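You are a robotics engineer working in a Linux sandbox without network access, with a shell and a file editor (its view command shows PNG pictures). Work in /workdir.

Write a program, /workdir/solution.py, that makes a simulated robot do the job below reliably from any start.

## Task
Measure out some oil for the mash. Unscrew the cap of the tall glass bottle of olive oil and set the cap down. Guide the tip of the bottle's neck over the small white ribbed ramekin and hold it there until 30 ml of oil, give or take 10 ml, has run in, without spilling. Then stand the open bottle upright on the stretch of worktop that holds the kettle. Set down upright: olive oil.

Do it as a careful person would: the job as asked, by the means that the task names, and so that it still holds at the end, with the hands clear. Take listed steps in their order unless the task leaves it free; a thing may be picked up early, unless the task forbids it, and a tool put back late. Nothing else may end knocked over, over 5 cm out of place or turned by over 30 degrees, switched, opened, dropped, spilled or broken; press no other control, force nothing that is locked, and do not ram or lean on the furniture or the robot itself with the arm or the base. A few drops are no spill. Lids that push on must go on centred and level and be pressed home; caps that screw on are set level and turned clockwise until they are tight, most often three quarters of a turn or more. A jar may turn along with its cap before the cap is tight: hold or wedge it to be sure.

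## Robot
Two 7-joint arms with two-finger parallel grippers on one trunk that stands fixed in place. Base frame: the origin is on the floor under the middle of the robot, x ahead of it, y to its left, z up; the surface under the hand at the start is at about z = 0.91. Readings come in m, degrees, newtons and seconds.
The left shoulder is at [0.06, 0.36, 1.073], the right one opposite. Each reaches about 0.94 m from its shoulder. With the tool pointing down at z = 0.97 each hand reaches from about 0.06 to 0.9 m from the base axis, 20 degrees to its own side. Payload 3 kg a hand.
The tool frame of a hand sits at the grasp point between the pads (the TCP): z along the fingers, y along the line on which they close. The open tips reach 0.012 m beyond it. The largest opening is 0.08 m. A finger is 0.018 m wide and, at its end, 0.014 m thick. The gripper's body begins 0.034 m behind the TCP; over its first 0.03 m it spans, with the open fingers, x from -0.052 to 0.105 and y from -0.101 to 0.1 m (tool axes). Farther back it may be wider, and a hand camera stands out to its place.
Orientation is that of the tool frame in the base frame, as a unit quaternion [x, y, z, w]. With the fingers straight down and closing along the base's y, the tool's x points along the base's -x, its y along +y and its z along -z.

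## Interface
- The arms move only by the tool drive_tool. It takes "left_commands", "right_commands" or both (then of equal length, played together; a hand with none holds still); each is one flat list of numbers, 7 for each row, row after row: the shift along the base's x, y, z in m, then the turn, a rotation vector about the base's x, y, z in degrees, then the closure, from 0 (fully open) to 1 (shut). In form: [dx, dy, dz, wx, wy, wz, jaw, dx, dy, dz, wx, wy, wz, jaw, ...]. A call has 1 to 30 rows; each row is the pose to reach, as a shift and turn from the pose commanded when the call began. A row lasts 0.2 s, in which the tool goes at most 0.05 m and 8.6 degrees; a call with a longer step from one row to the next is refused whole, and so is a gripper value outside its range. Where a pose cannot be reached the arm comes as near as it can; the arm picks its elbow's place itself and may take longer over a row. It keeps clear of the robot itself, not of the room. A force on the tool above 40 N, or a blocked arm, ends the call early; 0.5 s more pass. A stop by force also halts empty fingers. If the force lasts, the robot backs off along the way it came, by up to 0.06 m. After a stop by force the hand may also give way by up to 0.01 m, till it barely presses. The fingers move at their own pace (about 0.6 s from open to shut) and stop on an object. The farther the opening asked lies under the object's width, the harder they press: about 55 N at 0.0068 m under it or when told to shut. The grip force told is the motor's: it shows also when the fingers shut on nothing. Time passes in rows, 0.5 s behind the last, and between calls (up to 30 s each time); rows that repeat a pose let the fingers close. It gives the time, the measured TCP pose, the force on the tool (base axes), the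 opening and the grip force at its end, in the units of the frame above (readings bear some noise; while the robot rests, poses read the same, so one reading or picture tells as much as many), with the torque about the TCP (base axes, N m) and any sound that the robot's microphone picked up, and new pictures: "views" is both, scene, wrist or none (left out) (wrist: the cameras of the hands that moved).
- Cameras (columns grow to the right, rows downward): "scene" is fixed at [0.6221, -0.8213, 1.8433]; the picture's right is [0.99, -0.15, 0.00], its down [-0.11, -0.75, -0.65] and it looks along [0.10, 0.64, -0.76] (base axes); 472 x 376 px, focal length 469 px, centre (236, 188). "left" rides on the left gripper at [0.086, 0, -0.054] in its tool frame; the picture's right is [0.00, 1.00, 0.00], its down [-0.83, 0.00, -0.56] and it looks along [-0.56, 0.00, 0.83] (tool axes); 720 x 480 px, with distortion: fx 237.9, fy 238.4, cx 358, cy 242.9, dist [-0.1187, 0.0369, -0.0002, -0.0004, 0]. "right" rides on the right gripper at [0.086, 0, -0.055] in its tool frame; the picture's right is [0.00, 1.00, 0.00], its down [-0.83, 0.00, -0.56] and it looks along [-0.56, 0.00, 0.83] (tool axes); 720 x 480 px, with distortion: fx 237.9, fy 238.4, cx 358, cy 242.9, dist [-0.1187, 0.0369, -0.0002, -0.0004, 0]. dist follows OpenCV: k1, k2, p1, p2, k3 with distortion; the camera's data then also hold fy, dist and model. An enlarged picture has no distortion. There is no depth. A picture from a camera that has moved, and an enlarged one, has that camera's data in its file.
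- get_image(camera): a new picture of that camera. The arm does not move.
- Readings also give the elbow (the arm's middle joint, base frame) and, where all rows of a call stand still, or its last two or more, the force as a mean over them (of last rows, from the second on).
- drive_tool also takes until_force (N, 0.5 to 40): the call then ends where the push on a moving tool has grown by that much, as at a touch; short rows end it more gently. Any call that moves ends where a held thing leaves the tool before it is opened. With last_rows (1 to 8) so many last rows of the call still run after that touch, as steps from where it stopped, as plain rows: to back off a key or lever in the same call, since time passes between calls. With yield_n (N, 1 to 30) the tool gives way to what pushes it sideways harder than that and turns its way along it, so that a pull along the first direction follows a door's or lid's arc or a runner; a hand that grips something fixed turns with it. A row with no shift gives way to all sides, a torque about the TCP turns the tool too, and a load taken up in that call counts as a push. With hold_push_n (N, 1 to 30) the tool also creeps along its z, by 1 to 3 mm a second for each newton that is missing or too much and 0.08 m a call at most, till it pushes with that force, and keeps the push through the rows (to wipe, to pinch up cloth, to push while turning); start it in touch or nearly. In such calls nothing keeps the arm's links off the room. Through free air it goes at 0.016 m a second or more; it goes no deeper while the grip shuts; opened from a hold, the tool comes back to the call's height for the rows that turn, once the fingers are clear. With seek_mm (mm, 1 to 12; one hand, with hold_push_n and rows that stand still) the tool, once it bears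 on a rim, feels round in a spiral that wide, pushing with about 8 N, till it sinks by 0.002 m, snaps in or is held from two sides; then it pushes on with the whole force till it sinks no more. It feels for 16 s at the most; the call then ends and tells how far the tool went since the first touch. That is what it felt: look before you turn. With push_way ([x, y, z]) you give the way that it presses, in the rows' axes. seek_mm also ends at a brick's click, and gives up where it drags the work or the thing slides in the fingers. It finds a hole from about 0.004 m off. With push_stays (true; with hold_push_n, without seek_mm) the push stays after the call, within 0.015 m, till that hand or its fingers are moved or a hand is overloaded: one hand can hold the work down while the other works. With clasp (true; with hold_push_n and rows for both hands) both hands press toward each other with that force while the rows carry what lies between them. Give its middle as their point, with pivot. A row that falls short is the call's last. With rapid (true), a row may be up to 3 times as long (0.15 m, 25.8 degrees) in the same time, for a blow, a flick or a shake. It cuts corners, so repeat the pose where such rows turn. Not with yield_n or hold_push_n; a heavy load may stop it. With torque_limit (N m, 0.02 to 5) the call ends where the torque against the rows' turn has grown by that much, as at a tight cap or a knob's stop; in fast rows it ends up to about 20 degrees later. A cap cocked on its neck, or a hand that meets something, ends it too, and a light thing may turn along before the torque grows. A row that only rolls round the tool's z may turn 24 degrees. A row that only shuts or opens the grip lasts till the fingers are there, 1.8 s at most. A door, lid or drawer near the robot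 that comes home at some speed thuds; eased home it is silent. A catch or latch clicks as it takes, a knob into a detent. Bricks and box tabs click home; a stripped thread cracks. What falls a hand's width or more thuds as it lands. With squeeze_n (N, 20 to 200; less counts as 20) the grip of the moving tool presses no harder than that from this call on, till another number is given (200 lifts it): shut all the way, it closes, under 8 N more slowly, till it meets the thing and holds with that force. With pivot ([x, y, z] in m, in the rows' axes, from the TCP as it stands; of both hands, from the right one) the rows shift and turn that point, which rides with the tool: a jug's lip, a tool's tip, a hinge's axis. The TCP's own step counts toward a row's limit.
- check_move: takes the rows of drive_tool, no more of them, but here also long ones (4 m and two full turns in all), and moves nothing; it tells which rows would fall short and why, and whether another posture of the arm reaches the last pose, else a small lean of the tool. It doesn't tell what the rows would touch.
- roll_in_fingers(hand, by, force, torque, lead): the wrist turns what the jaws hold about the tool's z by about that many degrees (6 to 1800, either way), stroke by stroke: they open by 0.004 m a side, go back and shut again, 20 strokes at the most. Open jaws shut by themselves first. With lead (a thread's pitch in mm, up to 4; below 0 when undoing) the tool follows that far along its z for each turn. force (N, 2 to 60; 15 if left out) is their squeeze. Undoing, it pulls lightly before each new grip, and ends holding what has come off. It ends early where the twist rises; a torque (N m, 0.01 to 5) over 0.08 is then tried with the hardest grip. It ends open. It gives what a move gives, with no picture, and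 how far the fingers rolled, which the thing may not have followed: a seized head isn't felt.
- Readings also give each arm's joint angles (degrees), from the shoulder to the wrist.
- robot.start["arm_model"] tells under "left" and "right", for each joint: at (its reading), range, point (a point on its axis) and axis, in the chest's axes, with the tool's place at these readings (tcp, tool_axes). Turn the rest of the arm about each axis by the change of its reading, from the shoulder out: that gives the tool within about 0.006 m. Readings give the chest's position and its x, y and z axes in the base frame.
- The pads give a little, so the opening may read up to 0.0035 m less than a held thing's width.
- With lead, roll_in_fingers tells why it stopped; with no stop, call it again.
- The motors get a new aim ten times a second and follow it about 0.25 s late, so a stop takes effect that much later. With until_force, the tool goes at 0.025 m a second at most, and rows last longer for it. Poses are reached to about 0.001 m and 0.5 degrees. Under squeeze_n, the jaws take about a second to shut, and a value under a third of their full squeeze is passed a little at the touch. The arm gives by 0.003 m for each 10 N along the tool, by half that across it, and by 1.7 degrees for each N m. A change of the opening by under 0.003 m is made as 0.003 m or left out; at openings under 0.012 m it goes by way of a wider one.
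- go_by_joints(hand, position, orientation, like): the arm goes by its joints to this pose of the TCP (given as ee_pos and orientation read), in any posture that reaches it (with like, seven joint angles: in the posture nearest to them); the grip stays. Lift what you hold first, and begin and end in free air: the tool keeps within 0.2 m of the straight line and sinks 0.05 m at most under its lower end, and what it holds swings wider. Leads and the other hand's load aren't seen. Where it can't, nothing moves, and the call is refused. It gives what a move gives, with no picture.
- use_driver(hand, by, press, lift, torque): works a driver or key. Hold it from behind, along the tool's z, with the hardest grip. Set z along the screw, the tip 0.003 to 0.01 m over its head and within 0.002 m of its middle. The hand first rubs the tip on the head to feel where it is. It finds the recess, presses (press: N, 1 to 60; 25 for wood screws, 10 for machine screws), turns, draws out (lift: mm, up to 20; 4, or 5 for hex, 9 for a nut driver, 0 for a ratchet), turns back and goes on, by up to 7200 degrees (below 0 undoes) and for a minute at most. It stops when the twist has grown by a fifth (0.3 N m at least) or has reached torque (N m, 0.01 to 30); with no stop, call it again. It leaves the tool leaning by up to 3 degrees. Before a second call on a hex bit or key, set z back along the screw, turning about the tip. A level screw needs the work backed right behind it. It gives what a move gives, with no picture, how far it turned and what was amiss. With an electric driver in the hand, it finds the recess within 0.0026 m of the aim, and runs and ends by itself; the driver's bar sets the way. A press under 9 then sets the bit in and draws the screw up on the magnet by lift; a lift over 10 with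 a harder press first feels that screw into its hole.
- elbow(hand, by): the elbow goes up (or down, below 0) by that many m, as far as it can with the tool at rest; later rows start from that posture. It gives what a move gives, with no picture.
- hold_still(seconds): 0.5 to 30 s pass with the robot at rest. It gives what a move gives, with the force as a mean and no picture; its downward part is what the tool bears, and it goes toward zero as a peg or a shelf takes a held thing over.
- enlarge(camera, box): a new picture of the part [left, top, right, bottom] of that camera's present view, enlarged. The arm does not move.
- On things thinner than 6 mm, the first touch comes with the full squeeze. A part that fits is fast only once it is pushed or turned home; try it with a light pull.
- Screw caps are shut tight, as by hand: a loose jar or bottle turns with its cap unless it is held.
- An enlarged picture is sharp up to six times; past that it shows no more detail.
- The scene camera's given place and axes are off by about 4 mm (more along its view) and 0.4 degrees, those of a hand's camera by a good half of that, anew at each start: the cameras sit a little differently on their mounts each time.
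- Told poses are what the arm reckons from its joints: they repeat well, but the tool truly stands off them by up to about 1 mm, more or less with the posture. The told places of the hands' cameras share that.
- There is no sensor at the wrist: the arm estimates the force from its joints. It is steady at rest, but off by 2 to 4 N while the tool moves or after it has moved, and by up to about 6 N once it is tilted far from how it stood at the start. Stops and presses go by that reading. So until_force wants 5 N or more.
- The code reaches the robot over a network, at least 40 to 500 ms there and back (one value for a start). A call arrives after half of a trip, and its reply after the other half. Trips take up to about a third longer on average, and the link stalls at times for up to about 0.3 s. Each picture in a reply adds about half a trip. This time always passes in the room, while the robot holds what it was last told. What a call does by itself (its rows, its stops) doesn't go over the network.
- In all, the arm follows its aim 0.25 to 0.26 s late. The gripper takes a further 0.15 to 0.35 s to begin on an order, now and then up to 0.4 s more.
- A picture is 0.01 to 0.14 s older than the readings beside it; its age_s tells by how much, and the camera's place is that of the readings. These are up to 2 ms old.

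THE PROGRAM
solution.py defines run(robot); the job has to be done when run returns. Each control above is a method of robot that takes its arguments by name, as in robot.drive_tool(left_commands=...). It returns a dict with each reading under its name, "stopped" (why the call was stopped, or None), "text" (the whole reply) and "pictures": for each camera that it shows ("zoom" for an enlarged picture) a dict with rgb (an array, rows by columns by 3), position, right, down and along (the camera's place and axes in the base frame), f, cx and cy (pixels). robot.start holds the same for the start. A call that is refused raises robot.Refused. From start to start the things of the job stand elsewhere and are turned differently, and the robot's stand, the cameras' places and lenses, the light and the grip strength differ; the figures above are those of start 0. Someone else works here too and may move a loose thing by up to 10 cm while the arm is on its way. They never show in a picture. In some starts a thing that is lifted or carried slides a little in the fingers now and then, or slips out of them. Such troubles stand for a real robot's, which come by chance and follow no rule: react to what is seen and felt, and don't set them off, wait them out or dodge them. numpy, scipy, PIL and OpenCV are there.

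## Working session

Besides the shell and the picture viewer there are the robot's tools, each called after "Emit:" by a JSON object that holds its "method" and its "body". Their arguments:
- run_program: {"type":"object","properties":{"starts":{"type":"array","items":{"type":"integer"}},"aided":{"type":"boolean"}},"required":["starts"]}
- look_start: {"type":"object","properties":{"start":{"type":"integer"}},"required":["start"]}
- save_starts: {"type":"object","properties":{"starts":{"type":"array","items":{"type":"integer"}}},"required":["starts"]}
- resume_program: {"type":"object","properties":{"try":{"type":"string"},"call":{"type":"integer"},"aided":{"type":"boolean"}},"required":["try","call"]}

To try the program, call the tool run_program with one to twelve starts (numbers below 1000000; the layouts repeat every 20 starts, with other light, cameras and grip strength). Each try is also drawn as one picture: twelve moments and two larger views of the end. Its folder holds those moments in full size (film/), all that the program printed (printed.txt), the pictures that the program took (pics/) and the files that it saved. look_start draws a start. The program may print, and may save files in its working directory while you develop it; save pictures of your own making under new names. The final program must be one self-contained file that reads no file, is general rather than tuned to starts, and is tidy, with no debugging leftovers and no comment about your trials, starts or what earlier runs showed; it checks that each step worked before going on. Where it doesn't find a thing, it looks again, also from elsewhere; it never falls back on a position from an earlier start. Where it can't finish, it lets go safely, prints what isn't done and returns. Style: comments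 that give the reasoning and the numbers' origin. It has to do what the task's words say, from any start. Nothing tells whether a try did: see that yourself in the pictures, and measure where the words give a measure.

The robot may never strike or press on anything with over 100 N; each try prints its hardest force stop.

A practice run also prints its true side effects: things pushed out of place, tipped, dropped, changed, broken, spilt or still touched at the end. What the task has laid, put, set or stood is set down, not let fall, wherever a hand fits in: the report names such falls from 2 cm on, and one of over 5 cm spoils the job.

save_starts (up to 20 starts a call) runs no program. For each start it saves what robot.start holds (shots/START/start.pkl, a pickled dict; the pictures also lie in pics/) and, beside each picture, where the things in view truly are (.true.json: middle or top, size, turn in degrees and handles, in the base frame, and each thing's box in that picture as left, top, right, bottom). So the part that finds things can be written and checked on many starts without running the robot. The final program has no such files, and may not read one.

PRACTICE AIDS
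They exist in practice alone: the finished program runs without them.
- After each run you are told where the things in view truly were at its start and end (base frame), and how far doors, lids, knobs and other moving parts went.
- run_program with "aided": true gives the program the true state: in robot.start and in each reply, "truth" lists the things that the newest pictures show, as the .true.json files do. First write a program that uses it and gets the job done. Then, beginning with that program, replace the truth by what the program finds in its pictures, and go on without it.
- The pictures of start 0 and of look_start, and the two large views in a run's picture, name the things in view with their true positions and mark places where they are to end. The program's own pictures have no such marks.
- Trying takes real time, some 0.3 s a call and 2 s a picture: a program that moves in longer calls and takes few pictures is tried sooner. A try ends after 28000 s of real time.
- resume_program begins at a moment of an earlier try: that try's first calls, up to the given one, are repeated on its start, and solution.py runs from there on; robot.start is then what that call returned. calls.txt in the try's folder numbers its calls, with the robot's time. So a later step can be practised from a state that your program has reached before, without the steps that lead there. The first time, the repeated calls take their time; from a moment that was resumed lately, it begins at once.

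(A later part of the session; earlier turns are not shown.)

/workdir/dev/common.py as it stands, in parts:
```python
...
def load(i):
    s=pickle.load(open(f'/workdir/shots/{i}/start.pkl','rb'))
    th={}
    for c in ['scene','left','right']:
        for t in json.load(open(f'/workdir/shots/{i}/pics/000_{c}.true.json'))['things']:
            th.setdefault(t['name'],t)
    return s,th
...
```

```bash
cd /workdir
cat > dev/kin.py <<'E'
import numpy as np
from scipy.spatial.transform import Rotation as Rot
class Kin:
    def __init__(s,start,side):
        m=start['arm_model'][side]
        C=np.array(start['chest axes']).T; o=np.array(start['chest position'])
        s.q0=np.radians(m['at']); s.lo,s.hi=np.radians(np.array(m['range'])).T
        s.P=np.array(m['point'])@C.T+o
        s.A=np.array(m['axis'])@C.T; s.A/=np.linalg.norm(s.A,axis=1)[:,None]
        s.t=C@np.array(m['tcp'])+o; s.R=Rot.from_matrix(C@np.array(m['tool_axes']).T).as_matrix()
        s.K=np.array([[[0,-a[2],a[1]],[a[2],0,-a[0]],[-a[1],a[0],0]] for a in s.A]); s.K2=s.K@s.K
    def fk(s,q):
        q=np.atleast_2d(q); n=len(q); d=q-s.q0
        R=np.tile(np.eye(3),(n,1,1)); t=np.zeros((n,3)); P=[];A=[]
        for j in range(7):
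            P.append(R@s.P[j]+t); A.append(R@s.A[j])
            Rj=np.eye(3)+np.sin(d[:,j])[:,None,None]*s.K[j]+(1-np.cos(d[:,j]))[:,None,None]*s.K2[j]
            R=R@Rj; t=P[-1]-R@s.P[j]
        return R@s.t+t,R@s.R,np.stack(P,1),np.stack(A,1)
    def ik(s,p,R,q,it=60,null=0.3):
        q=np.atleast_2d(q).copy(); mid=(s.lo+s.hi)/2; half=(s.hi-s.lo)/2
        for k in range(it):
            t,Rt,P,A=s.fk(q)
            e=np.concatenate([p-t,0.3*Rot.from_matrix(R@Rt.transpose(0,2,1)).as_rotvec()],1)
            J=np.concatenate([np.cross(A,t[:,None]-P),0.3*A],2).transpose(0,2,1)
            Ji=J.transpose(0,2,1)@np.linalg.inv(J@J.transpose(0,2,1)+4e-4*np.eye(6))
            g=-((q-mid)/half)**5*null*(k<it-10)
            dq=(Ji@(e-(J@g[...,None])[...,0])[...,None])[...,0]+g
            dq*=np.minimum(1,0.35/(np.abs(dq).max(1,keepdims=True)+1e-9))
            q=np.clip(q+dq,s.lo,s.hi)
        t,Rt,P,A=s.fk(q)
        err=np.linalg.norm(p-t,axis=1)+0.3*Rot.from_matrix(R@Rt.transpose(0,2,1)).magnitude()
        return q,err
def side(az,pitch=0,up=1):
    a=np.radians(az);p=np.radians(pitch)
    z=np.array([np.cos(a)*np.cos(p),np.sin(a)*np.cos(p),-np.sin(p)]); x=up*np.array([np.cos(a)*np.sin(p),np.sin(a)*np.sin(p),np.cos(p)])
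    return np.stack([x,np.cross(z,x),z],1)
E
python3 -c "
import sys;sys.path.insert(0,'dev')
from common import *
from kin import *
np.set_printoptions(suppress=True,linewidth=200)
rng=np.random.default_rng(0)
for i in range(20):
    s,th=load(i); b=th['olive oil bottle']; print(i,b['centre'],b['yaw'])
    for sd in ['left','right']:
        k=Kin(s,sd)
        for az in (b['yaw']+np.arange(4)*90+180)%360-180:
            if abs(az)>125: continue
            p=np.array([*b['centre'][:2],1.03])
            q,e=k.ik(p,side(az),rng.uniform(k.lo,k.hi,(40,7)),it=80)
            _,_,P,_=k.fk(q)
            ok=(e<0.002)&(P[:,3,2]>1.0)
            if ok.any():
                m=np.minimum(q-k.lo,k.hi-q).min(1); m[~ok]=-1; j=m.argmax()
                print('    ',sd,az,np.degrees(q[j]).round(),'margin',np.degrees(m[j]).round(),'elbow',P[j,3].round(2),'wrist',P[j,4].round(2))
"
```

```text
0 [0.734, -0.205, 1.054] -48.0
     left -48.0 [ 11.  60.  46.  64. 157.  20. -17.] margin 7.0 elbow [0.35 0.24 1.18] wrist [ 0.61 -0.03  1.11]
     right -48.0 [ 50.  32. -25. 105. -91.  71. -44.] margin 67.0 elbow [ 0.24 -0.21  1.3 ] wrist [ 0.55 -0.09  1.09]
     right 42.0 [ 121.  -58. -102.  113.  123.   22.   -7.] margin 41.0 elbow [ 0.27 -0.56  1.22] wrist [ 0.59 -0.35  1.12]
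1 [0.605, -0.04, 1.054] -72.0
     left -72.0 [-32.  39.  66. 118. 114.  38.  16.] margin 50.0 elbow [0.29 0.41 1.3 ] wrist [0.52 0.15 1.11]
     left 18.0 [  67.   26.  -17.  113. -101.   71.  -39.] margin 61.0 elbow [0.17 0.18 1.32] wrist [ 0.39 -0.05  1.1 ]
     right -72.0 [ 52.  46.  -3.  79. -69. 115. -51.] margin 53.0 elbow [ 0.24 -0.14  1.23] wrist [0.48 0.14 1.08]
     right 18.0 [ -71.  -37.  104.  131. -158.   42.   20.] margin 6.0 elbow [ 0.07 -0.14  1.31] wrist [ 0.4  -0.07  1.11]
     right 108.0 [ 27.  32. -20. 105.  92. 103.  45.] margin 67.0 elbow [ 0.28 -0.28  1.3 ] wrist [ 0.61 -0.26  1.09]
2 [0.738, -0.226, 1.054] 132.0
     left -48.0 [ 14.  66.  49.  55. 156.  16. -20.] margin 8.0 elbow [0.35 0.22 1.15] wrist [ 0.62 -0.05  1.11]
     right -48.0 [ 39.  30. -14. 106. -97.  74. -43.] margin 67.0 elbow [ 0.25 -0.23  1.31] wrist [ 0.56 -0.11  1.09]
     right 42.0 [-59.  49.  72. 114. 120.  29.   5.] margin 44.0 elbow [ 0.26 -0.54  1.26] wrist [ 0.58 -0.36  1.12]
3 [0.579, 0.043, 1.054] 38.0
     left 38.0 [ 63.  23. -13. 116. -87.  85. -41.] margin 58.0 elbow [0.17 0.19 1.33] wrist [ 0.38 -0.04  1.1 ]
     left -52.0 [-53.  34.  79. 134. 144.  41.  -8.] margin 20.0 elbow [0.24 0.46 1.33] wrist [0.46 0.21 1.12]
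     right -52.0 [ 60.  41.  -4.  87. -76. 104. -51.] margin 58.0 elbow [ 0.2  -0.13  1.26] wrist [0.4  0.16 1.09]
4 [0.721, -0.234, 1.054] 134.0
     left -46.0 [ 13.  97.  93.  64.  -7. -31.  90.] margin 2.0 elbow [0.35 0.21 1.04] wrist [ 0.51 -0.15  1.03]
     right -46.0 [ 67.  35. -48. 112. -88.  59. -40.] margin 62.0 elbow [ 0.2  -0.18  1.3 ] wrist [ 0.54 -0.12  1.1 ]
     right 44.0 [-64.  52.  76. 117. 115.  27.   5.] margin 47.0 elbow [ 0.25 -0.56  1.25] wrist [ 0.57 -0.37  1.12]
5 [0.642, -0.133, 1.054] -73.0
     left -73.0 [-17.  55.  66.  98. 108.  25.  15.] margin 44.0 elbow [0.35 0.37 1.23] wrist [0.56 0.06 1.11]
     left 17.0 [  53.   39.    1.   91. -103.   75.  -49.] margin 60.0 elbow [0.22 0.15 1.27] wrist [ 0.42 -0.13  1.09]
     right -73.0 [ 44.  39.  -3.  90. -73. 108. -49.] margin 60.0 elbow [ 0.25 -0.18  1.27] wrist [0.52 0.05 1.09]
     right 107.0 [-18.  36.  23. 100.  70.  93.  48.] margin 63.0 elbow [ 0.3  -0.4   1.29] wrist [ 0.64 -0.35  1.09]
6 [0.668, -0.253, 1.054] -98.0
     left -98.0 [30. 57. 10. 61. 96. 62. 59.] margin 42.0 elbow [0.32 0.19 1.18] wrist [ 0.62 -0.04  1.08]
     left -8.0 [ 78.  58. -45.  71. -91.  33. -43.] margin 41.0 elbow [0.18 0.08 1.19] wrist [ 0.47 -0.16  1.09]
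     right -98.0 [ 20.  48.  15.  75. -75. 127. -49.] margin 51.0 elbow [ 0.33 -0.24  1.22] wrist [ 0.63 -0.04  1.09]
     right -8.0 [  89.   29.  -75.  134. -148.   44.    6.] margin 16.0 elbow [ 0.14 -0.19  1.34] wrist [ 0.46 -0.21  1.12]
     right 82.0 [ 18.  29. -32. 113.  98. 102.  43.] margin 61.0 elbow [ 0.28 -0.34  1.32] wrist [ 0.58 -0.45  1.09]
7 [0.664, -0.147, 1.054] 60.0
     left -120.0 [23. 61.  3. 53. 85. 94. 65.] margin 38.0 elbow [0.35 0.23 1.15] wrist [0.7  0.07 1.07]
     left -30.0 [  79.   41.  -44.   97. -159.   34.   10.] margin 5.0 elbow [0.16 0.12 1.27] wrist [ 0.48 -0.06  1.12]
     right 60.0 [-60.  48.  77. 123. 102.  32.  18.] margin 51.0 elbow [ 0.25 -0.53  1.27] wrist [ 0.54 -0.31  1.11]
     right -30.0 [  45.   19.  -12.  123. -109.   71.  -35.] margin 51.0 elbow [ 0.2  -0.25  1.35] wrist [ 0.46 -0.09  1.1 ]
8 [0.503, -0.121, 1.054] 95.0
     left -85.0 [-27.  42.  72. 122. 110.  36.  16.] margin 52.0 elbow [0.3  0.4  1.29] wrist [0.46 0.08 1.11]
     left 5.0 [  74.   22.  -13.  118. -105.   72.  -37.] margin 56.0 elbow [0.13 0.18 1.34] wrist [ 0.29 -0.09  1.1 ]
     right 95.0 [ 16.   9. -12. 137.  90.  92.  34.] margin 37.0 elbow [ 0.19 -0.34  1.37] wrist [ 0.47 -0.33  1.1 ]
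     right -85.0 [ 69.  34. -23. 102. -49. 114. -43.] margin 65.0 elbow [ 0.17 -0.15  1.29] wrist [0.43 0.08 1.09]
     right 5.0 [ 138.   49.  -96.  151. -139.   34.   18.] margin 23.0 elbow [-0.06 -0.14  1.29] wrist [ 0.29 -0.11  1.11]
9 [0.632, 0.14, 1.054] 78.0
     left 78.0 [ 54.  41. -17.  89. -63. 106. -50.] margin 58.0 elbow [0.24 0.16 1.26] wrist [ 0.52 -0.05  1.09]
     left -102.0 [ 11.  30. -12. 106.  86. 102.  44.] margin 68.0 elbow [0.29 0.33 1.31] wrist [0.62 0.36 1.09]
     left -12.0 [ -76.  -36.  100.  136. -163.   46.   24.] margin 1.0 elbow [0.09 0.15 1.32] wrist [0.42 0.15 1.11]
     right 78.0 [ -2.  39.  43. 100. 111.  43.  28.] margin 53.0 elbow [ 0.31 -0.31  1.28] wrist [ 0.55 -0.05  1.11]
     right -12.0 [  65.   37.  -15.   94. -101.   66.  -45.] margin 62.0 elbow [ 0.19 -0.14  1.28] wrist [0.42 0.12 1.09]
10 [0.617, -0.077, 1.054] 162.0
     left -108.0 [ 31.  37. -12.  94.  98.  92.  49.] margin 62.0 elbow [0.29 0.24 1.28] wrist [0.62 0.14 1.09]
     left -18.0 [ -75.  -50.  109.  112. -143.   29.   16.] margin 21.0 elbow [0.07 0.09 1.25] wrist [ 0.41 -0.04  1.11]
     right -18.0 [  99.   29.  -63.  126. -104.   51.  -27.] margin 48.0 elbow [ 0.1  -0.16  1.33] wrist [ 0.41 -0.05  1.11]
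     right 72.0 [-56.  49.  78. 126.  93.  34.  24.] margin 48.0 elbow [ 0.27 -0.52  1.27] wrist [ 0.52 -0.26  1.11]
11 [0.59, -0.092, 1.054] 23.0
     left 23.0 [ 68.  32. -14. 102. -92.  77. -45.] margin 67.0 elbow [0.17 0.15 1.3 ] wrist [ 0.38 -0.12  1.09]
     left -67.0 [-27.  45.  69. 114. 130.  31.  -1.] margin 34.0 elbow [0.31 0.4  1.27] wrist [0.51 0.1  1.12]
     right 113.0 [ 12.  30.  -7. 105.  80. 105.  43.] margin 69.0 elbow [ 0.29 -0.32  1.31] wrist [ 0.62 -0.31  1.09]
     right -67.0 [ 50.  34.  -2.  98. -72. 107. -45.] margin 65.0 elbow [ 0.22 -0.18  1.29] wrist [0.45 0.07 1.09]
12 [0.657, -0.22, 1.054] -110.0
     left -110.0 [27. 59.  7. 58. 89. 77. 63.] margin 40.0 elbow [0.33 0.21 1.17] wrist [0.65 0.   1.07]
     left -20.0 [  85.   55.  -54.   81. -121.   23.  -12.] margin 43.0 elbow [0.15 0.08 1.21] wrist [ 0.47 -0.13  1.12]
     right -110.0 [ 32.  60.  -2.  54. -62. 135. -55.] margin 39.0 elbow [ 0.33 -0.2   1.16] wrist [ 0.66 -0.    1.08]
     right -20.0 [ -81.  -51.   97.  129. -118.   28.   -1.] margin 45.0 elbow [ 0.1  -0.1   1.26] wrist [ 0.46 -0.15  1.12]
     right 70.0 [-48.  25.  47. 124.  92.  66.  36.] margin 50.0 elbow [ 0.23 -0.45  1.34] wrist [ 0.54 -0.4   1.1 ]
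13 [0.768, -0.089, 1.054] -115.0
     left -25.0 [  61.   47.  -36.   82. -163.   30.   11.] margin 1.0 elbow [0.24 0.14 1.24] wrist [ 0.57 -0.02  1.12]
     right -25.0 [  43.   34.  -13.   99. -109.   61.  -41.] margin 55.0 elbow [ 0.25 -0.21  1.29] wrist [ 0.56 -0.05  1.1 ]
     right 65.0 [  7.  33.   5. 100. 114.  63.  41.] margin 50.0 elbow [ 0.3  -0.33  1.29] wrist [ 0.63 -0.25  1.1 ]
14 [0.66, -0.126, 1.054] -74.0
     left -74.0 [-17.  55.  65.  96. 102.  26.  21.] margin 44.0 elbow [0.35 0.37 1.22] wrist [0.57 0.06 1.11]
     left 16.0 [  53.   39.   -2.   90. -104.   72.  -48.] margin 60.0 elbow [0.22 0.15 1.27] wrist [ 0.44 -0.12  1.09]
     right -74.0 [ 30.  44.  16.  84. -83. 116. -49.] margin 55.0 elbow [ 0.29 -0.2   1.25] wrist [0.54 0.05 1.09]
     right 106.0 [-1. 36.  4. 96. 79. 99. 48.] margin 63.0 elbow [ 0.31 -0.36  1.28] wrist [ 0.65 -0.34  1.09]
15 [0.632, -0.059, 1.054] 86.0
     left -94.0 [-21.  44.  53. 104.  79.  53.  44.] margin 55.0 elbow [0.32 0.39 1.26] wrist [0.59 0.15 1.09]
     left -4.0 [  99.   43.  -64.  111. -118.   34.  -12.] margin 46.0 elbow [0.1  0.11 1.28] wrist [ 0.43 -0.03  1.12]
     right 86.0 [-16.  26.  31. 116.  94.  70.  39.] margin 58.0 elbow [ 0.26 -0.38  1.33] wrist [ 0.56 -0.26  1.1 ]
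     right -94.0 [ 50.  76. -15.  29. -61. 134. -70.] margin 23.0 elbow [ 0.29 -0.13  1.07] wrist [0.56 0.15 1.06]
     right -4.0 [ -72.  -54.  100.  122. -120.   25.    2.] margin 44.0 elbow [ 0.06 -0.08  1.25] wrist [ 0.43 -0.04  1.12]
16 [0.75, -0.087, 1.054] 179.0
     left -91.0 [ 20.  50.   2.  72. 100.  72.  56.] margin 49.0 elbow [0.34 0.26 1.21] wrist [0.68 0.12 1.08]
     left -1.0 [  64.   45.  -34.   85. -115.   38.  -30.] margin 49.0 elbow [0.22 0.14 1.25] wrist [ 0.54 -0.04  1.11]
     right -1.0 [ -96.  -57.  109.  103. -135.   23.   14.] margin 29.0 elbow [ 0.17 -0.09  1.22] wrist [ 0.54 -0.06  1.12]
     right 89.0 [11. 41. -6. 88. 98. 87. 52.] margin 58.0 elbow [ 0.33 -0.32  1.26] wrist [ 0.68 -0.29  1.08]
17 [0.807, -0.098, 1.054] -92.0
     left -92.0 [18. 70.  5. 38. 91. 71. 70.] margin 29.0 elbow [0.37 0.25 1.1 ] wrist [0.73 0.11 1.06]
     left -2.0 [  50.   52.  -24.   69. -115.   35.  -38.] margin 47.0 elbow [0.27 0.15 1.21] wrist [ 0.6  -0.04  1.1 ]
     right -2.0 [-106.  -63.  110.   89. -133.   18.   14.] margin 31.0 elbow [ 0.22 -0.1   1.19] wrist [ 0.6  -0.07  1.12]
     right 88.0 [ 7. 51. -3. 71. 96. 85. 58.] margin 48.0 elbow [ 0.36 -0.33  1.21] wrist [ 0.72 -0.3   1.08]
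18 [0.722, -0.193, 1.054] 47.0
     right 47.0 [-58.  50.  74. 116. 116.  28.   7.] margin 48.0 elbow [ 0.26 -0.53  1.26] wrist [ 0.57 -0.34  1.12]
     right -43.0 [ 50.  29. -24. 109. -96.  69. -41.] margin 65.0 elbow [ 0.23 -0.21  1.31] wrist [ 0.53 -0.09  1.1 ]
19 [0.646, -0.335, 1.054] -117.0
     left -27.0 [  70.   63.  -37.   53. -110.   22.  -34.] margin 36.0 elbow [0.21 0.08 1.16] wrist [ 0.48 -0.2   1.1 ]
     right -117.0 [ 18.  50.   5.  71. -63. 132. -47.] margin 47.0 elbow [ 0.34 -0.26  1.21] wrist [ 0.68 -0.12  1.09]
     right -27.0 [ -87.  -43.   96.  135. -127.   35.    2.] margin 37.0 elbow [ 0.13 -0.13  1.3 ] wrist [ 0.46 -0.24  1.12]
     right 63.0 [-53.  20.  39. 126.  91.  74.  36.] margin 48.0 elbow [ 0.2  -0.46  1.35] wrist [ 0.51 -0.5   1.1 ]
```

```bash
cd /workdir; cat > dev/exp_base.py <<'E'
import numpy as np, pickle, time
from scipy.spatial.transform import Rotation as Rot
np.set_printoptions(suppress=True,linewidth=200,precision=4)
def side(az,pitch=0,up=1):
    a=np.radians(az);p=np.radians(pitch)
    z=np.array([np.cos(a)*np.cos(p),np.sin(a)*np.cos(p),-np.sin(p)]); x=up*np.array([np.cos(a)*np.sin(p),np.sin(a)*np.sin(p),np.cos(p)])
    return np.stack([x,np.cross(z,x),z],1)
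class B:
    def __init__(s,robot):
        s.r=robot; s.st=dict(robot.start); s.jaw={h:(0 if s.st[h+'_finger_force']<5 else 1) for h in ('left','right')}; s.pics=[]
    def up(s,r,tag='',hand=None):
        s.st.update({k:v for k,v in r.items() if k!='pictures'})
        for h in ([hand] if hand else []):
            print(tag,'t',r.get('time'),h,r[h+'_ee_pos'],'F',r[h+'_ft_force'],'M',r[h+'_moment'],'gap',r[h+'_finger_gap'],r[h+'_finger_force'],'q',r[h+'_joint angles'],'stop',r['stopped'])
        extra=[l for l in r['text'].split('\n') if not l.startswith(('left_','right_','chest','time'))]
        if extra: print('   TEXT',extra)
        return r
    def pose(s,h): return np.array(s.st[h+'_ee_pos']),Rot.from_quat(s.st[h+'_orientation']).as_matrix()
    def path(s,h,poses,jaw=None,tag='',**kw):
        if jaw is not None: s.jaw[h]=jaw
        for i in range(0,len(poses),30):
            p0,R0=s.pose(h); rows=[]
            for p,R in poses[i:i+30]:
                rows+=[*(p-p0),*Rot.from_matrix(R@R0.T).as_rotvec(degrees=True),s.jaw[h]]
            r=s.up(s.r.drive_tool(**{h+'_commands':[float(x) for x in rows]},**kw),tag,h)
            if r['stopped']: break
        return r
    def move(s,h,p=None,R=None,jaw=None,v=0.03,w=6,n=1,tag='',**kw):
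        p0,R0=s.pose(h); p=p0 if p is None else np.array(p); R=R0 if R is None else R
        rv=Rot.from_matrix(R@R0.T).as_rotvec()
        n=int(max(n,np.ceil(np.linalg.norm(p-p0)/v),np.ceil(np.degrees(np.linalg.norm(rv))/w)))
        return s.path(h,[(p0+(p-p0)*k/n,Rot.from_rotvec(rv*k/n).as_matrix()@R0) for k in range(1,n+1)],jaw,tag,**kw)
    def joints(s,h,p,R,like=None):
        kw={} if like is None else {'like':[float(x) for x in like]}
        return s.up(s.r.go_by_joints(hand=h,position=[float(x) for x in p],orientation=[float(x) for x in Rot.from_matrix(R).as_quat()],**kw),'joints',h)
    def look(s,c,name=''):
        r=s.up(s.r.get_image(camera=c)); p=r['pictures'][c]; s.pics.append((name,c,p,r.get('truth'),dict(s.st))); return p
    def zoom(s,c,box,name=''):
        r=s.up(s.r.enlarge(camera=c,box=[int(x) for x in box])); p=r['pictures']['zoom']; s.pics.append((name,c,p,r.get('truth'),dict(s.st))); return p
    def save(s): pickle.dump(s.pics,open('pics.pkl','wb'))
def proj(p,P):
    P=np.asarray(P,float); d=P-np.asarray(p['position'])
    z=d@np.asarray(p['along']); x=d@np.asarray(p['right'])/z; y=d@np.asarray(p['down'])/z
    if p.get('dist') is not None:
        k1,k2,p1,p2,k3=p['dist']; r=x*x+y*y; g=1+k1*r+k2*r*r+k3*r**3
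        x,y=x*g+2*p1*x*y+p2*(r+2*x*x), y*g+p1*(r+2*y*y)+2*p2*x*y
    return np.stack([p['cx']+p['f']*x,p['cy']+p.get('fy',p['f'])*y],-1)
def things(r):
    t=r['truth']
    if isinstance(t,dict):
        t=t.get('things') or [x for v in t.values() for x in (v['things'] if isinstance(v,dict) else v)]
    return {x['name']:x for x in t}
E
cat > dev/e1.py <<'E'
def run(robot):
    b=B(robot)
    print(robot.start['truth'])
    th=things(robot.start)
    bo=np.array(th['olive oil bottle']['centre']); az=-73
    DOWN=side(0,90,-1)
    try:
        b.move('right',[bo[0]-0.03,bo[1],1.33],DOWN,tag='over')
        p=b.look('right','over'); u,v=proj(p,bo); z=b.zoom('right',[u-80,v-80,u+80,v+80],'over z')
        print({k:(v if k!='rgb' else v.shape) for k,v in z.items()})
        R=side(az); g=np.array([bo[0],bo[1],1.03])-0.008*R[:,2]
        b.joints('left',g-0.14*R[:,2]+[0,0,0.1],R,[-17,55,66,98,108,25,15])
        b.move('left',g-0.14*R[:,2],R,tag='pre')
        p=b.look('left','pre'); b.look('scene','pre')
        b.move('left',g-0.06*R[:,2],R,tag='pre2')
        p=b.look('left','pre2')
        b.move('left',g,R,v=0.015,tag='at')
        b.move('left',jaw=1,tag='grip')
        p=b.look('left','grip')
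        b.move('right',[bo[0],bo[1],1.23],DOWN,tag='overcap')
        p=b.look('right','overcap')
        b.move('right',[bo[0],bo[1],1.194],DOWN,jaw=0.4,v=0.01,tag='atcap')
        p=b.look('right','atcap'); b.look('scene','atcap')
        for k in range(3):
            r=b.up(robot.roll_in_fingers(hand='right',by=-360,force=40,lead=-3),'roll','right'); print(r['text'])
            p=b.look('right','rolled'); print(things(robot.get_image(camera='scene')))
            if r['right_finger_force']>5: break
    finally:
        b.save()
E
cat dev/exp_base.py dev/e1.py > solution.py
```

```text
(no output)
```

Emit:
{"method": "run_program", "body": {"starts": [5], "aided": true}}

```text
start 5: the program ran to its end; ended at 51 s after 20 calls; force stops 0; side effects: oil is still touched; oil/cap is still touched; picture: runs/002_start5/film.png
truly, at the start (base frame, m): olive oil bottle middle [0.642, -0.133, 1.054], turned -73.0 degrees; ramekin middle [0.765, 0.094, 0.933], turned -39.0 degrees; right kitchen unit worktop top [0.788, -0.099, 0.91], turned -90.0 degrees; lid middle [0.642, -0.133, 1.191], turned -73.0 degrees
truly, at the end (base frame, m): olive oil bottle middle [0.642, -0.133, 1.054], turned -73.0 degrees; ramekin middle [0.765, 0.094, 0.933], turned -39.0 degrees; right kitchen unit worktop top [0.788, -0.099, 0.91], turned -90.0 degrees; lid middle [0.641, -0.134, 1.2], turned -72.0 degrees; tumbler middle [0.663, -0.3, 0.956], turned 180.0 degrees; kettle switch middle [0.801, -0.227, 0.948], turned to 0.0 degrees (shut 0.0, open 14.0); kitchen unit cupboard drawer middle [0.726, -0.096, 0.779], slid to 0.0 (shut 0.0, open 0.475); kettle middle [0.898, -0.203, 1.024], turned -90.0 degrees; kettle lid middle [0.899, -0.175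, 1.125], turned to -0.0 degrees (shut 0.0, open 82.0); kettle base middle [0.898, -0.172, 0.921], turned -90.0 degrees; sponge middle [0.89, 0.09, 0.926]; dish soap middle [0.998, 0.09, 1.021], turned -90.0 degrees; lid middle [0.998, 0.09, 1.124], turned -90.0 degrees
truly, parts that move: kettle lid turns from 0 (shut) to 82 (open) degrees: -0 at the start, -0 to -0 on the way, -0 at the end; kettle switch turns from 0 (shut) to 14 (open) degrees: 0 at the start, 0 to 0 on the way, 0 at the end; kitchen unit cupboard drawer slides from 0 (shut) to 475 (open) mm: 0 at the start, 0 to 0 on the way, 0 at the end
t_moment: [-0.03, -0.14, -0.11]
right_finger_gap: 0.0317
right_finger_force: 39.0
right_joint angles: [0.9, 12.4, 23.3, 84.4, -4.6, 83.8, -155.5]
right_elbow: [0.2011, -0.3251, 1.365]
chest position: [-0.0002, -0.0001, 1.073]
chest axes: [[1.0, 0.0, 0.0], [0.0, 1.0, 0.0], [0.0, 0.0, 1.0]]
fingers rolled: -360.0
strokes: 4
stopped: it has come off its thread and is still held
   TEXT ['taken']
{'olive oil bottle': {'name': 'olive oil bottle', 'centre': [0.642, -0.133, 1.054], 'size': [0.062, 0.062, 0.288], 'yaw': -73.0, 'tilt': 0, 'foot_top_z': [0.91, 1.198]}, 'ramekin': {'name': 'ramekin', 'centre': [0.765, 0.094, 0.933], 'size': [0.09, 0.088, 0.046], 'yaw': -39.0, 'tilt': 0, 'foot_top_z': [0.91, 0.956]}, 'right kitchen unit worktop': {'name': 'right kitchen unit worktop', 'top': [0.788, -0.099, 0.91], 'size': [0.515, 0.596], 'yaw': -90.0}, 'lid': {'name': 'lid', 'centre': [0.998, 0.09, 1.124], 'size': [0.04, 0.04, 0.024], 'yaw': -90.0, 'tilt': 0, 'foot_top_z': [1.112, 1.136]}, 'tumbler': {'name': 'tumbler', 'centre': [0.663, -0.3, 0.956], 'size': [0.08, 0.078, 0.092], 'yaw': 180.0, 'tilt': 0, 'foot_top_z': [0.91, 1.002]}, 'kettle switch': {'name': 'kettle switch',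 'centre': [0.801, -0.227, 0.948], 'handles': [[0.797, -0.23, 0.952]], 'moves': 'turns', 'axis': [0.5, -0.87, 0.0], 'pivot': [0.835, -0.208, 0.948], 'now': 0.0, 'shut_open': [0.0, 14.0]}, 'kitchen unit cupboard drawer': {'name': 'kitchen unit cupboard drawer', 'centre': [0.726, -0.096, 0.779], 'handles': [[0.494, -0.096, 0.796]], 'moves': 'slides', 'axis': [-1.0, 0.0, 0.0], 'now': 0.0, 'shut_open': [0.0, 0.475]}, 'kettle': {'name': 'kettle', 'centre': [0.898, -0.203, 1.024], 'size': [0.219, 0.156, 0.196], 'yaw': -90.0, 'tilt': 0, 'foot_top_z': [0.926, 1.122], 'handles': [[0.898, -0.297, 1.039]]}, 'kettle lid': {'name': 'kettle lid', 'centre': [0.899, -0.175, 1.125], 'handles': [[0.898, -0.159, 1.148]], 'moves': 'turns', 'axis': [1.0, 0.0, 0.0], 'pivot': [0.898, -0.234, 1.125], 'now': -0.0, 'shut_open': [0.0, 82.0]}, 'kettle base': {'name': 'kettle base', 'centre': [0.898, -0.172, 0.921], 'size': [0.179, 0.179, 0.023], 'yaw': -90.0, 'tilt': 0, 'foot_top_z': [0.91, 0.933]}, 'sponge': {'name': 'sponge', 'centre': [0.89, 0.09, 0.926], 'corners': [[0.845, 0.06, 0.913], [0.935, 0.06, 0.913], [0.935, 0.12, 0.913], [0.845, 0.12, 0.939]], 'top_z': 0.942}, 'dish soap': {'name': 'dish soap', 'centre': [0.998, 0.09, 1.021], 'size': [0.078, 0.05, 0.223], 'yaw': -90.0, 'tilt': 0, 'foot_top_z': [0.91, 1.133]}}
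```

```bash
cd /workdir; ls runs/002_start5 runs/002_start5/pics runs/002_start5/film; cut -c1-330 runs/002_start5/printed.txt | head -60; cat runs/002_start5/calls.txt | cut -c1-200
```

```text
runs/002_start5:
calls.txt
film
film.png
pics
pics.pkl
printed.txt
solution.py

runs/002_start5/film:
00_0s.png
01_6s.png
02_6s.png
03_8s.png
04_13s.png
05_13s.png
06_18s.png
07_18s.png
08_50s.png
09_51s.png
10_51s.png
11_51s.png

runs/002_start5/pics:
000_left.json
000_left.png
000_right.json
000_right.png
000_scene.json
000_scene.png
002_right.json
002_right.png
003_zoom.json
003_zoom.png
007_left.json
007_left.png
008_scene.json
008_scene.png
010_left.json
010_left.png
014_left.json
014_left.png
016_right.json
016_right.png
018_right.json
018_right.png
019_scene.json
019_scene.png
022_right.json
022_right.png
023_scene.json
023_scene.png
[{'name': 'olive oil bottle', 'centre': [0.642, -0.133, 1.054], 'size': [0.062, 0.062, 0.288], 'yaw': -73.0, 'tilt': 0, 'foot_top_z': [0.91, 1.198]}, {'name': 'ramekin', 'centre': [0.765, 0.094, 0.933], 'size': [0.09, 0.088, 0.046], 'yaw': -39.0, 'tilt': 0, 'foot_top_z': [0.91, 0.956]}, {'name': 'right kitchen unit worktop', 'to
over t 2.0 right [0.612, -0.1334, 1.3302] F [-0.2, 0.7, -0.2] M [-0.02, -0.28, -0.01] gap 0.0799 0.0 q [13.6, 14.9, 11.5, 60.3, -3.1, 105.1, 24.0] stop None
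   TEXT ["right joints allow a turn about the tool's z of: [90.0, -240.0]"]
   TEXT ['taken']
   TEXT ['2.87 times; it has an f, cx and cy of its own']
{'position': array([ 0.5256, -0.1334,  1.3835]), 'right': array([-0.0005,  1.    ,  0.0005]), 'down': array([0.8265, 0.0002, 0.563 ]), 'along': array([ 0.563 ,  0.0008, -0.8265]), 'f': 683.7, 'cx': 359.7, 'cy': 432.4, 'age_s': 0.038, 'rgb': (482, 720, 3)}
joints t 6.0 left [0.599, 0.0095, 1.1299] F [1.6, 0.2, -0.8] M [-0.33, -0.2, -0.46] gap 0.0799 0.1 q [-54.1, 34.8, 87.1, 122.8, 103.6, 33.3, 31.3] stop None
pre t 7.5 left [0.5985, 0.0074, 1.0304] F [1.3, -0.2, 0.6] M [-0.31, -0.18, -0.36] gap 0.0799 0.0 q [-44.0, 43.0, 73.5, 123.2, 105.4, 36.4, 18.0] stop None
   TEXT ["left joints allow a turn about the tool's z of: [230.0, -100.0]"]
   TEXT ['taken']
   TEXT ['taken']
pre2 t 9.7 left [0.6217, -0.0686, 1.0294] F [1.2, 0.2, 0.0] M [-0.37, -0.15, -0.43] gap 0.0799 0.1 q [-28.5, 47.9, 68.1, 111.0, 109.0, 31.2, 16.2] stop None
   TEXT ["left joints allow a turn about the tool's z of: [230.0, -110.0]"]
   TEXT ['taken']
at t 11.5 left [0.6403, -0.1241, 1.0293] F [0.5, -0.4, 0.2] M [-0.18, -0.11, -0.29] gap 0.0799 0.1 q [-17.8, 52.7, 65.1, 100.1, 108.8, 26.9, 16.3] stop None
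   TEXT ["left joints allow a turn about the tool's z of: [240.0, -110.0]"]
grip t 13.3 left [0.6401, -0.1246, 1.0296] F [1.1, 0.0, 0.6] M [-0.27, -0.14, -0.31] gap 0.0616 48.7 q [-17.8, 52.7, 65.2, 100.1, 109.0, 26.9, 16.2] stop None
   TEXT ["left joints allow a turn about the tool's z of: [240.0, -110.0]"]
   TEXT ['taken']
overcap t 15.2 right [0.6421, -0.133, 1.2304] F [-1.4, -0.1, -0.6] M [-0.03, -0.29, 0.13] gap 0.0799 0.0 q [12.2, 13.3, 10.8, 78.0, -2.4, 89.0, 22.8] stop None
   TEXT ["right joints allow a turn about the tool's z of: [90.0, -230.0]"]
   TEXT ['taken']
atcap t 17.0 right [0.642, -0.1331, 1.194] F [-0.8, 2.0, -0.3] M [-0.25, -0.18, 0.14] gap 0.0479 0.0 q [12.0, 12.0, 10.7, 85.1, -2.2, 83.1, 22.7] stop None
   TEXT ["right joints allow a turn about the tool's z of: [90.0, -230.0]"]
   TEXT ['taken']
   TEXT ['taken']
roll t 50.2 right [0.6417, -0.1341, 1.2025] F [0.1, 0.2, -1.5] M [-0.03, -0.14, -0.11] gap 0.0317 39.0 q [0.9, 12.4, 23.3, 84.4, -4.6, 83.8, -155.5] stop it has come off its thread and is still held
   TEXT ['fingers rolled: -360.0', 'strokes: 4', 'stopped: it has come off its thread and is still held']
time: 50.2
left_ee_pos: [0.6399, -0.1246, 1.0297]
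left_orientation: [0.57, -0.42, 0.567, 0.421]
left_ft_force: [-0.2, -1.4, 0.6]
left_moment: [-0.24, -0.13, -0.41]
left_finger_gap: 0.0616
left_finger_force: 49.0
left_joint angles: [-17.7, 52.5, 65.1, 100.1, 109.0, 26.7, 16.3]
left_elbow: [0.342, 0.3711, 1.2381]
right_ee_pos: [0.6417, -0.1341, 1.2025]
right_orientation: [1.0, -0.004, 0.003, -0.004]
right_ft_force: [0.1, 0.2, -1.5]
right_moment: [-0.03, -0.14, -0.11]
right_finger_gap: 0.0317
right_finger_force: 39.0
right_joint angles: [0.9, 12.4, 23.3, 84.4, -4.6, 83.8, -155.5]
right_elbow: [0.2011, -0.3251, 1.365]
chest position: [-0.0002, -0.0001, 1.073]
chest axes: [[1.0, 0.0, 0.0], [0.0, 1.0, 0.0], [0.0, 0.0, 1.0]]
fingers rolled: -360.0
strokes: 4
stopped: it has come off its thread and is still held
   TEXT ['taken']
{'olive oil bottle': {'name': 'olive oil bottle', 'centre': [0.642, -0.133, 1.054], 'size': [0.062, 0.062, 0.288], 'yaw': -73.0, 'tilt': 0, 'foot_top_z': [0.91, 1.198]}, 'ramekin': {'name': 'ramekin', 'centre': [0.765, 0.094, 0.933], 'size': [0.09, 0.088, 0.046], 'yaw': -39.0, 'tilt': 0, 'foot_top_z': [0.91, 0.956]}, 'right kitc
1 2.0 s drive_tool
2 2.3 s get_image
3 2.6 s enlarge
4 6.0 s go_by_joints
5 7.5 s drive_tool
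6 7.7 s get_image
7 8.0 s get_image
8 9.7 s drive_tool
9 9.9 s get_image
10 11.5 s drive_tool
11 13.3 s drive_tool
12 13.6 s get_image
13 15.2 s drive_tool
14 15.4 s get_image
15 17.0 s drive_tool
16 17.2 s get_image
17 17.6 s get_image
18 50.2 s roll_in_fingers
19 50.5 s get_image
20 50.8 s get_image
```

View /workdir/runs/002_start5/film.png

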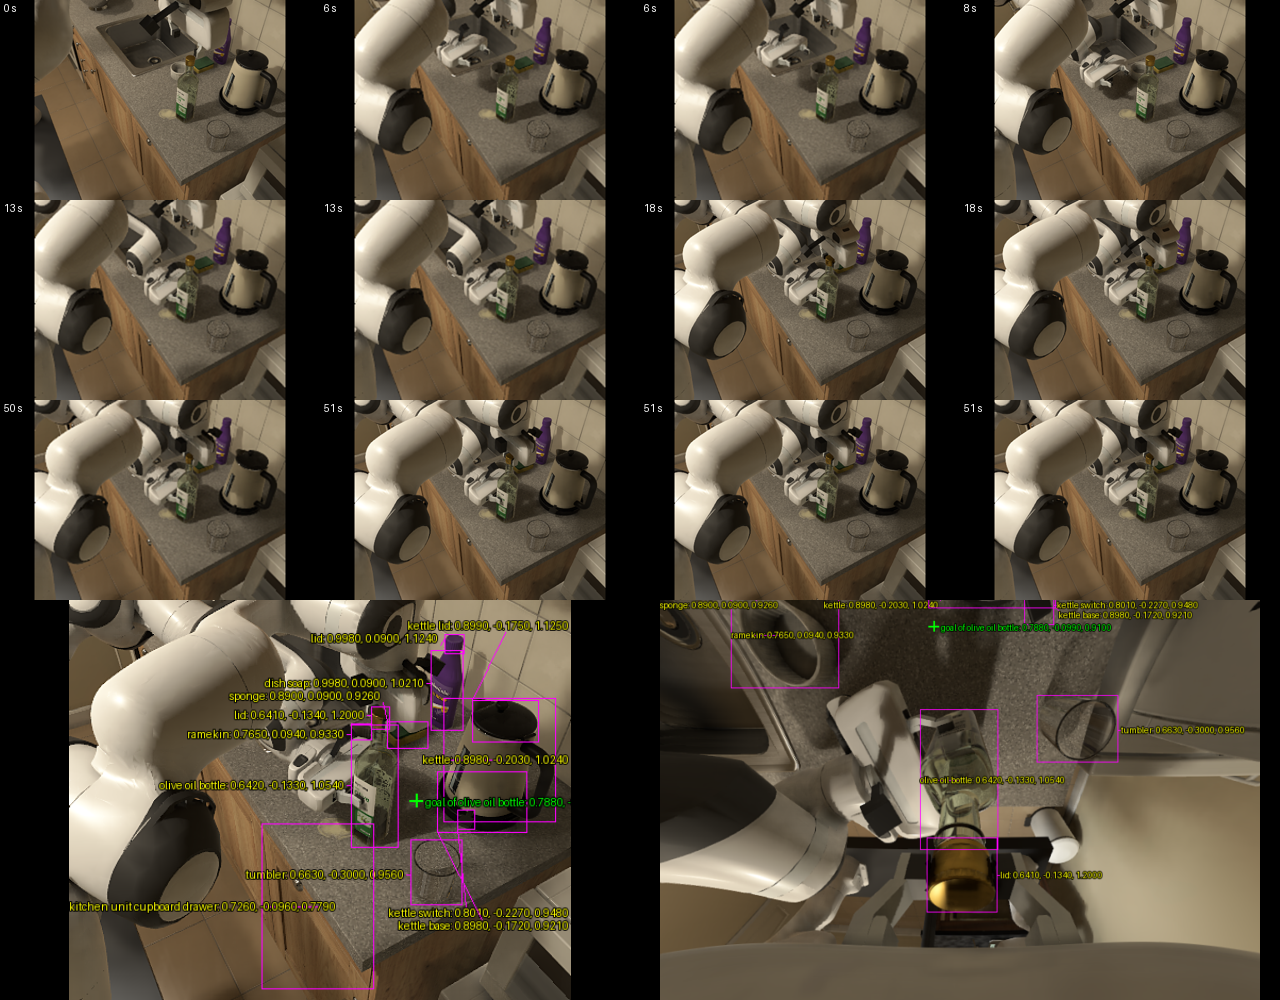

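```bash
cd /workdir; cat > dev/mont.py <<'E'
import sys
from PIL import Image,ImageDraw
def mont(ims,out,cols=3,sz=(640,427),names=None):
    W=Image.new('RGB',(sz[0]*cols,sz[1]*((len(ims)+cols-1)//cols)))
    for k,im in enumerate(ims):
        if not isinstance(im,Image.Image): im=Image.fromarray(im)
        s=min(sz[0]/im.width,sz[1]/im.height); im=im.convert('RGB').resize((int(im.width*s),int(im.height*s)),Image.BICUBIC)
        if names: ImageDraw.Draw(im).text((3,3),str(names[k]),fill=(255,255,0))
        W.paste(im,((k%cols)*sz[0],(k//cols)*sz[1]))
    W.save(out)
if __name__=='__main__':
    fs=sys.argv[1:]
    mont([Image.open(f) for f in fs],'/workdir/dev/a.png',names=[f.split('/')[-1] for f in fs])
E
cd runs/002_start5/pics; python3 /workdir/dev/mont.py 002_right.png 003_zoom.png 007_left.png 010_left.png 014_left.png 016_right.png
```

```text
(no output)
```

View /workdir/dev/a.png

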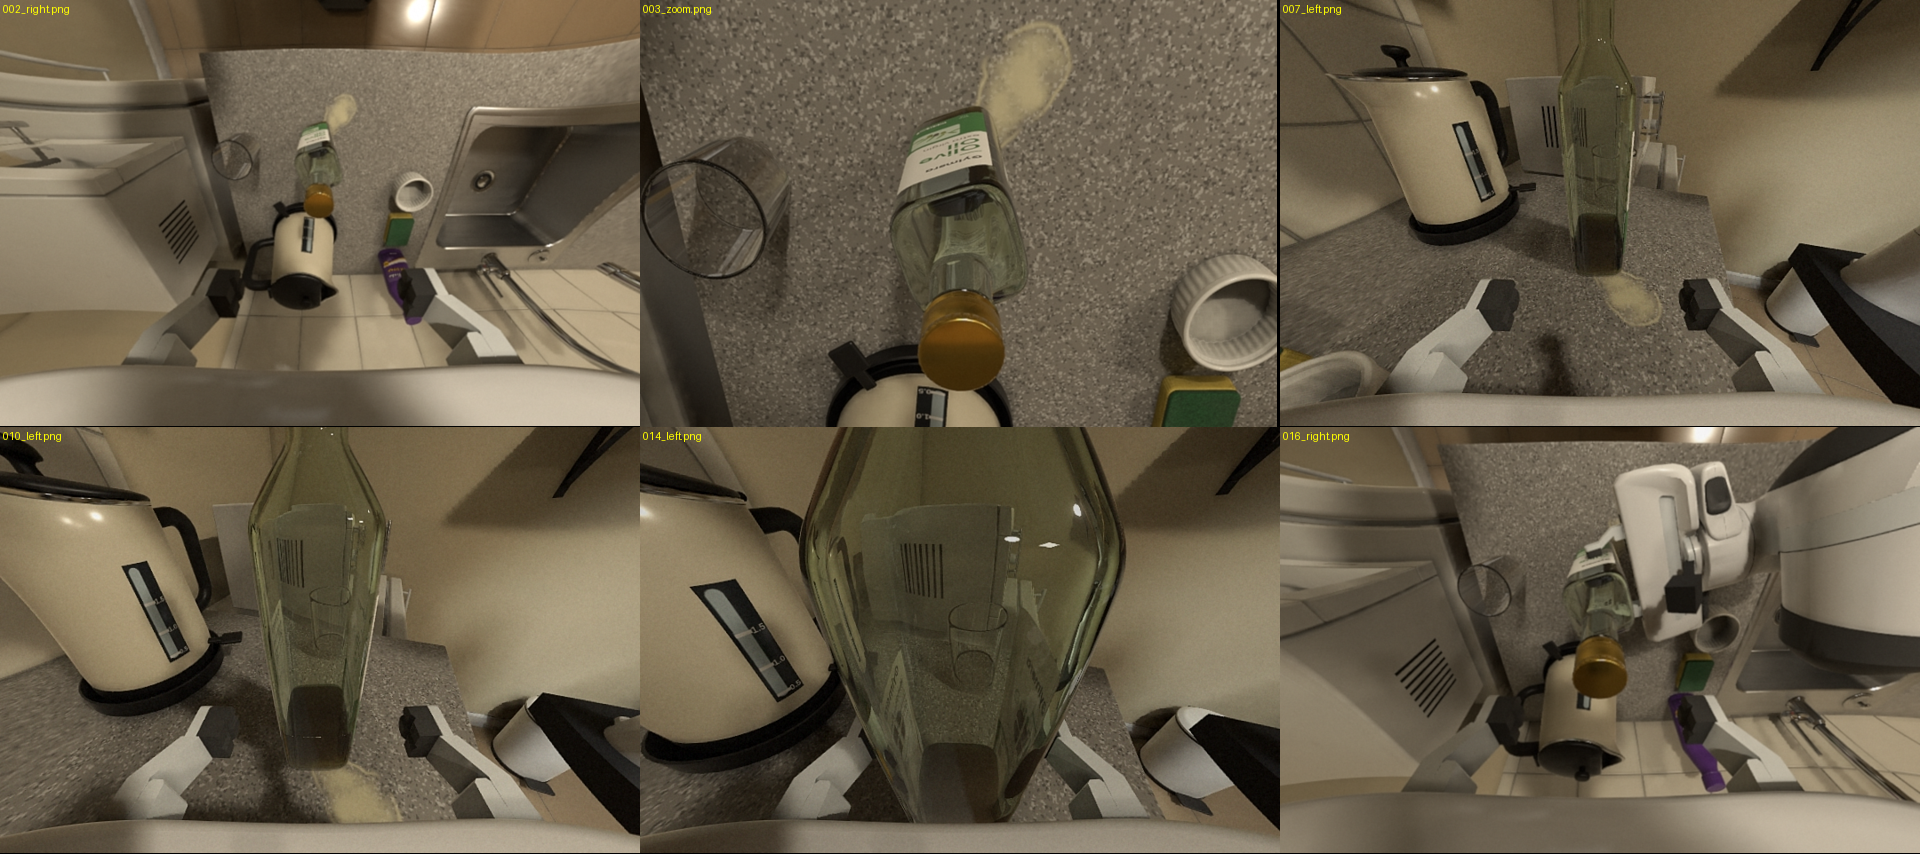

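```bash
cd /workdir; cat > dev/e2.py <<'E'
def lookat(target,az,el,dist,ang=10):
    # camera looks at target from azimuth az (direction of view), elevation el; ang = angle of the view ray from tool z toward -x
    R=side(az,el+ang,-1)
    a=np.radians(az);e=np.radians(el)
    cam=np.array(target)-dist*np.array([np.cos(a)*np.cos(e),np.sin(a)*np.cos(e),-np.sin(e)])
    return cam-R@np.array([0.086,0,-0.054]),R
def run(robot):
    b=B(robot)
    DOWN=side(0,90,-1)
    ram=np.array([0.765,0.094,0.956])
    try:
        p,R=b.pose('right')
        b.move('right',p+[0,0,0.04],tag='capup')
        b.look('right','capheld')
        b.move('right',[0.53,-0.31,1.24],side(-90,90,-1),tag='capover',w=8)
        b.move('right',[0.53,-0.31,1.20],DOWN,tag='capover',w=8)
        b.move('right',[0.53,-0.31,0.945],DOWN,tag='capdown')
        b.move('right',[0.53,-0.31,0.915],DOWN,v=0.004,tag='capdown',until_force=5)
        b.move('right',jaw=0.3,tag='open')
        b.move('right',[0.53,-0.31,1.25],DOWN,jaw=0.3,tag='up')
        b.up(robot.hold_still(seconds=2),'still','left')
        p,R=b.pose('left')
        b.move('left',p+[0,0,0.02],v=0.01,tag='lift')
        b.up(robot.hold_still(seconds=2),'still','left')
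        R0=side(-90); m=np.array([0.168,0,0.008])
        def pose(th):
            R=Rot.from_rotvec([0,np.radians(th),0]).as_matrix()@R0
            t=np.radians(th)
            return np.array([ram[0]-0.012-0.168*np.sin(t),ram[1]+0.008,1.03+0.06*max(0,1-th/70)]),R
        b.move('left',[0.58,-0.05,1.05],R0,tag='carry',v=0.02)
        b.move('left',[0.6,0.10,1.05],R0,tag='carry',v=0.02)
        b.move('left',*pose(60),tag='tilt',w=4)
        p,R=lookat(ram,90,50,0.26,25)
        print('watch',p)
        b.move('right',p+[0,0,0.12],R,jaw=0,tag='watch')
        b.move('right',p,R,tag='watch')
        pic=b.look('right','watch'); u,v=proj(pic,ram+[0,0,0.01]); box=[u-90,v-60,u+90,v+60]
        b.look('scene')
        for th in [70,80,84,86,88,90,92,94,96,98,100,100,100,100,80,60]:
            b.move('left',*pose(th),tag=f'th{th}',w=3)
            b.up(robot.hold_still(seconds=1),'still','left')
            z=b.zoom('right',box,f'th{th}')
            print([x for x in (b.pics[-1][3] or []) if x['name'] in('ramekin','olive oil bottle')])
        b.look('scene'); b.look('left')
    finally:
        b.save()
E
cat dev/exp_base.py dev/e2.py > solution.py; python3 -c "
exec(open('solution.py').read())
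print(lookat([0.765,0.094,0.956],90,50,0.26,25))"
```

```text
(array([0.765 , 0.0239, 1.1253]), array([[-0.    , -1.    ,  0.    ],
       [-0.9659,  0.    ,  0.2588],
       [-0.2588,  0.    , -0.9659]]))
```

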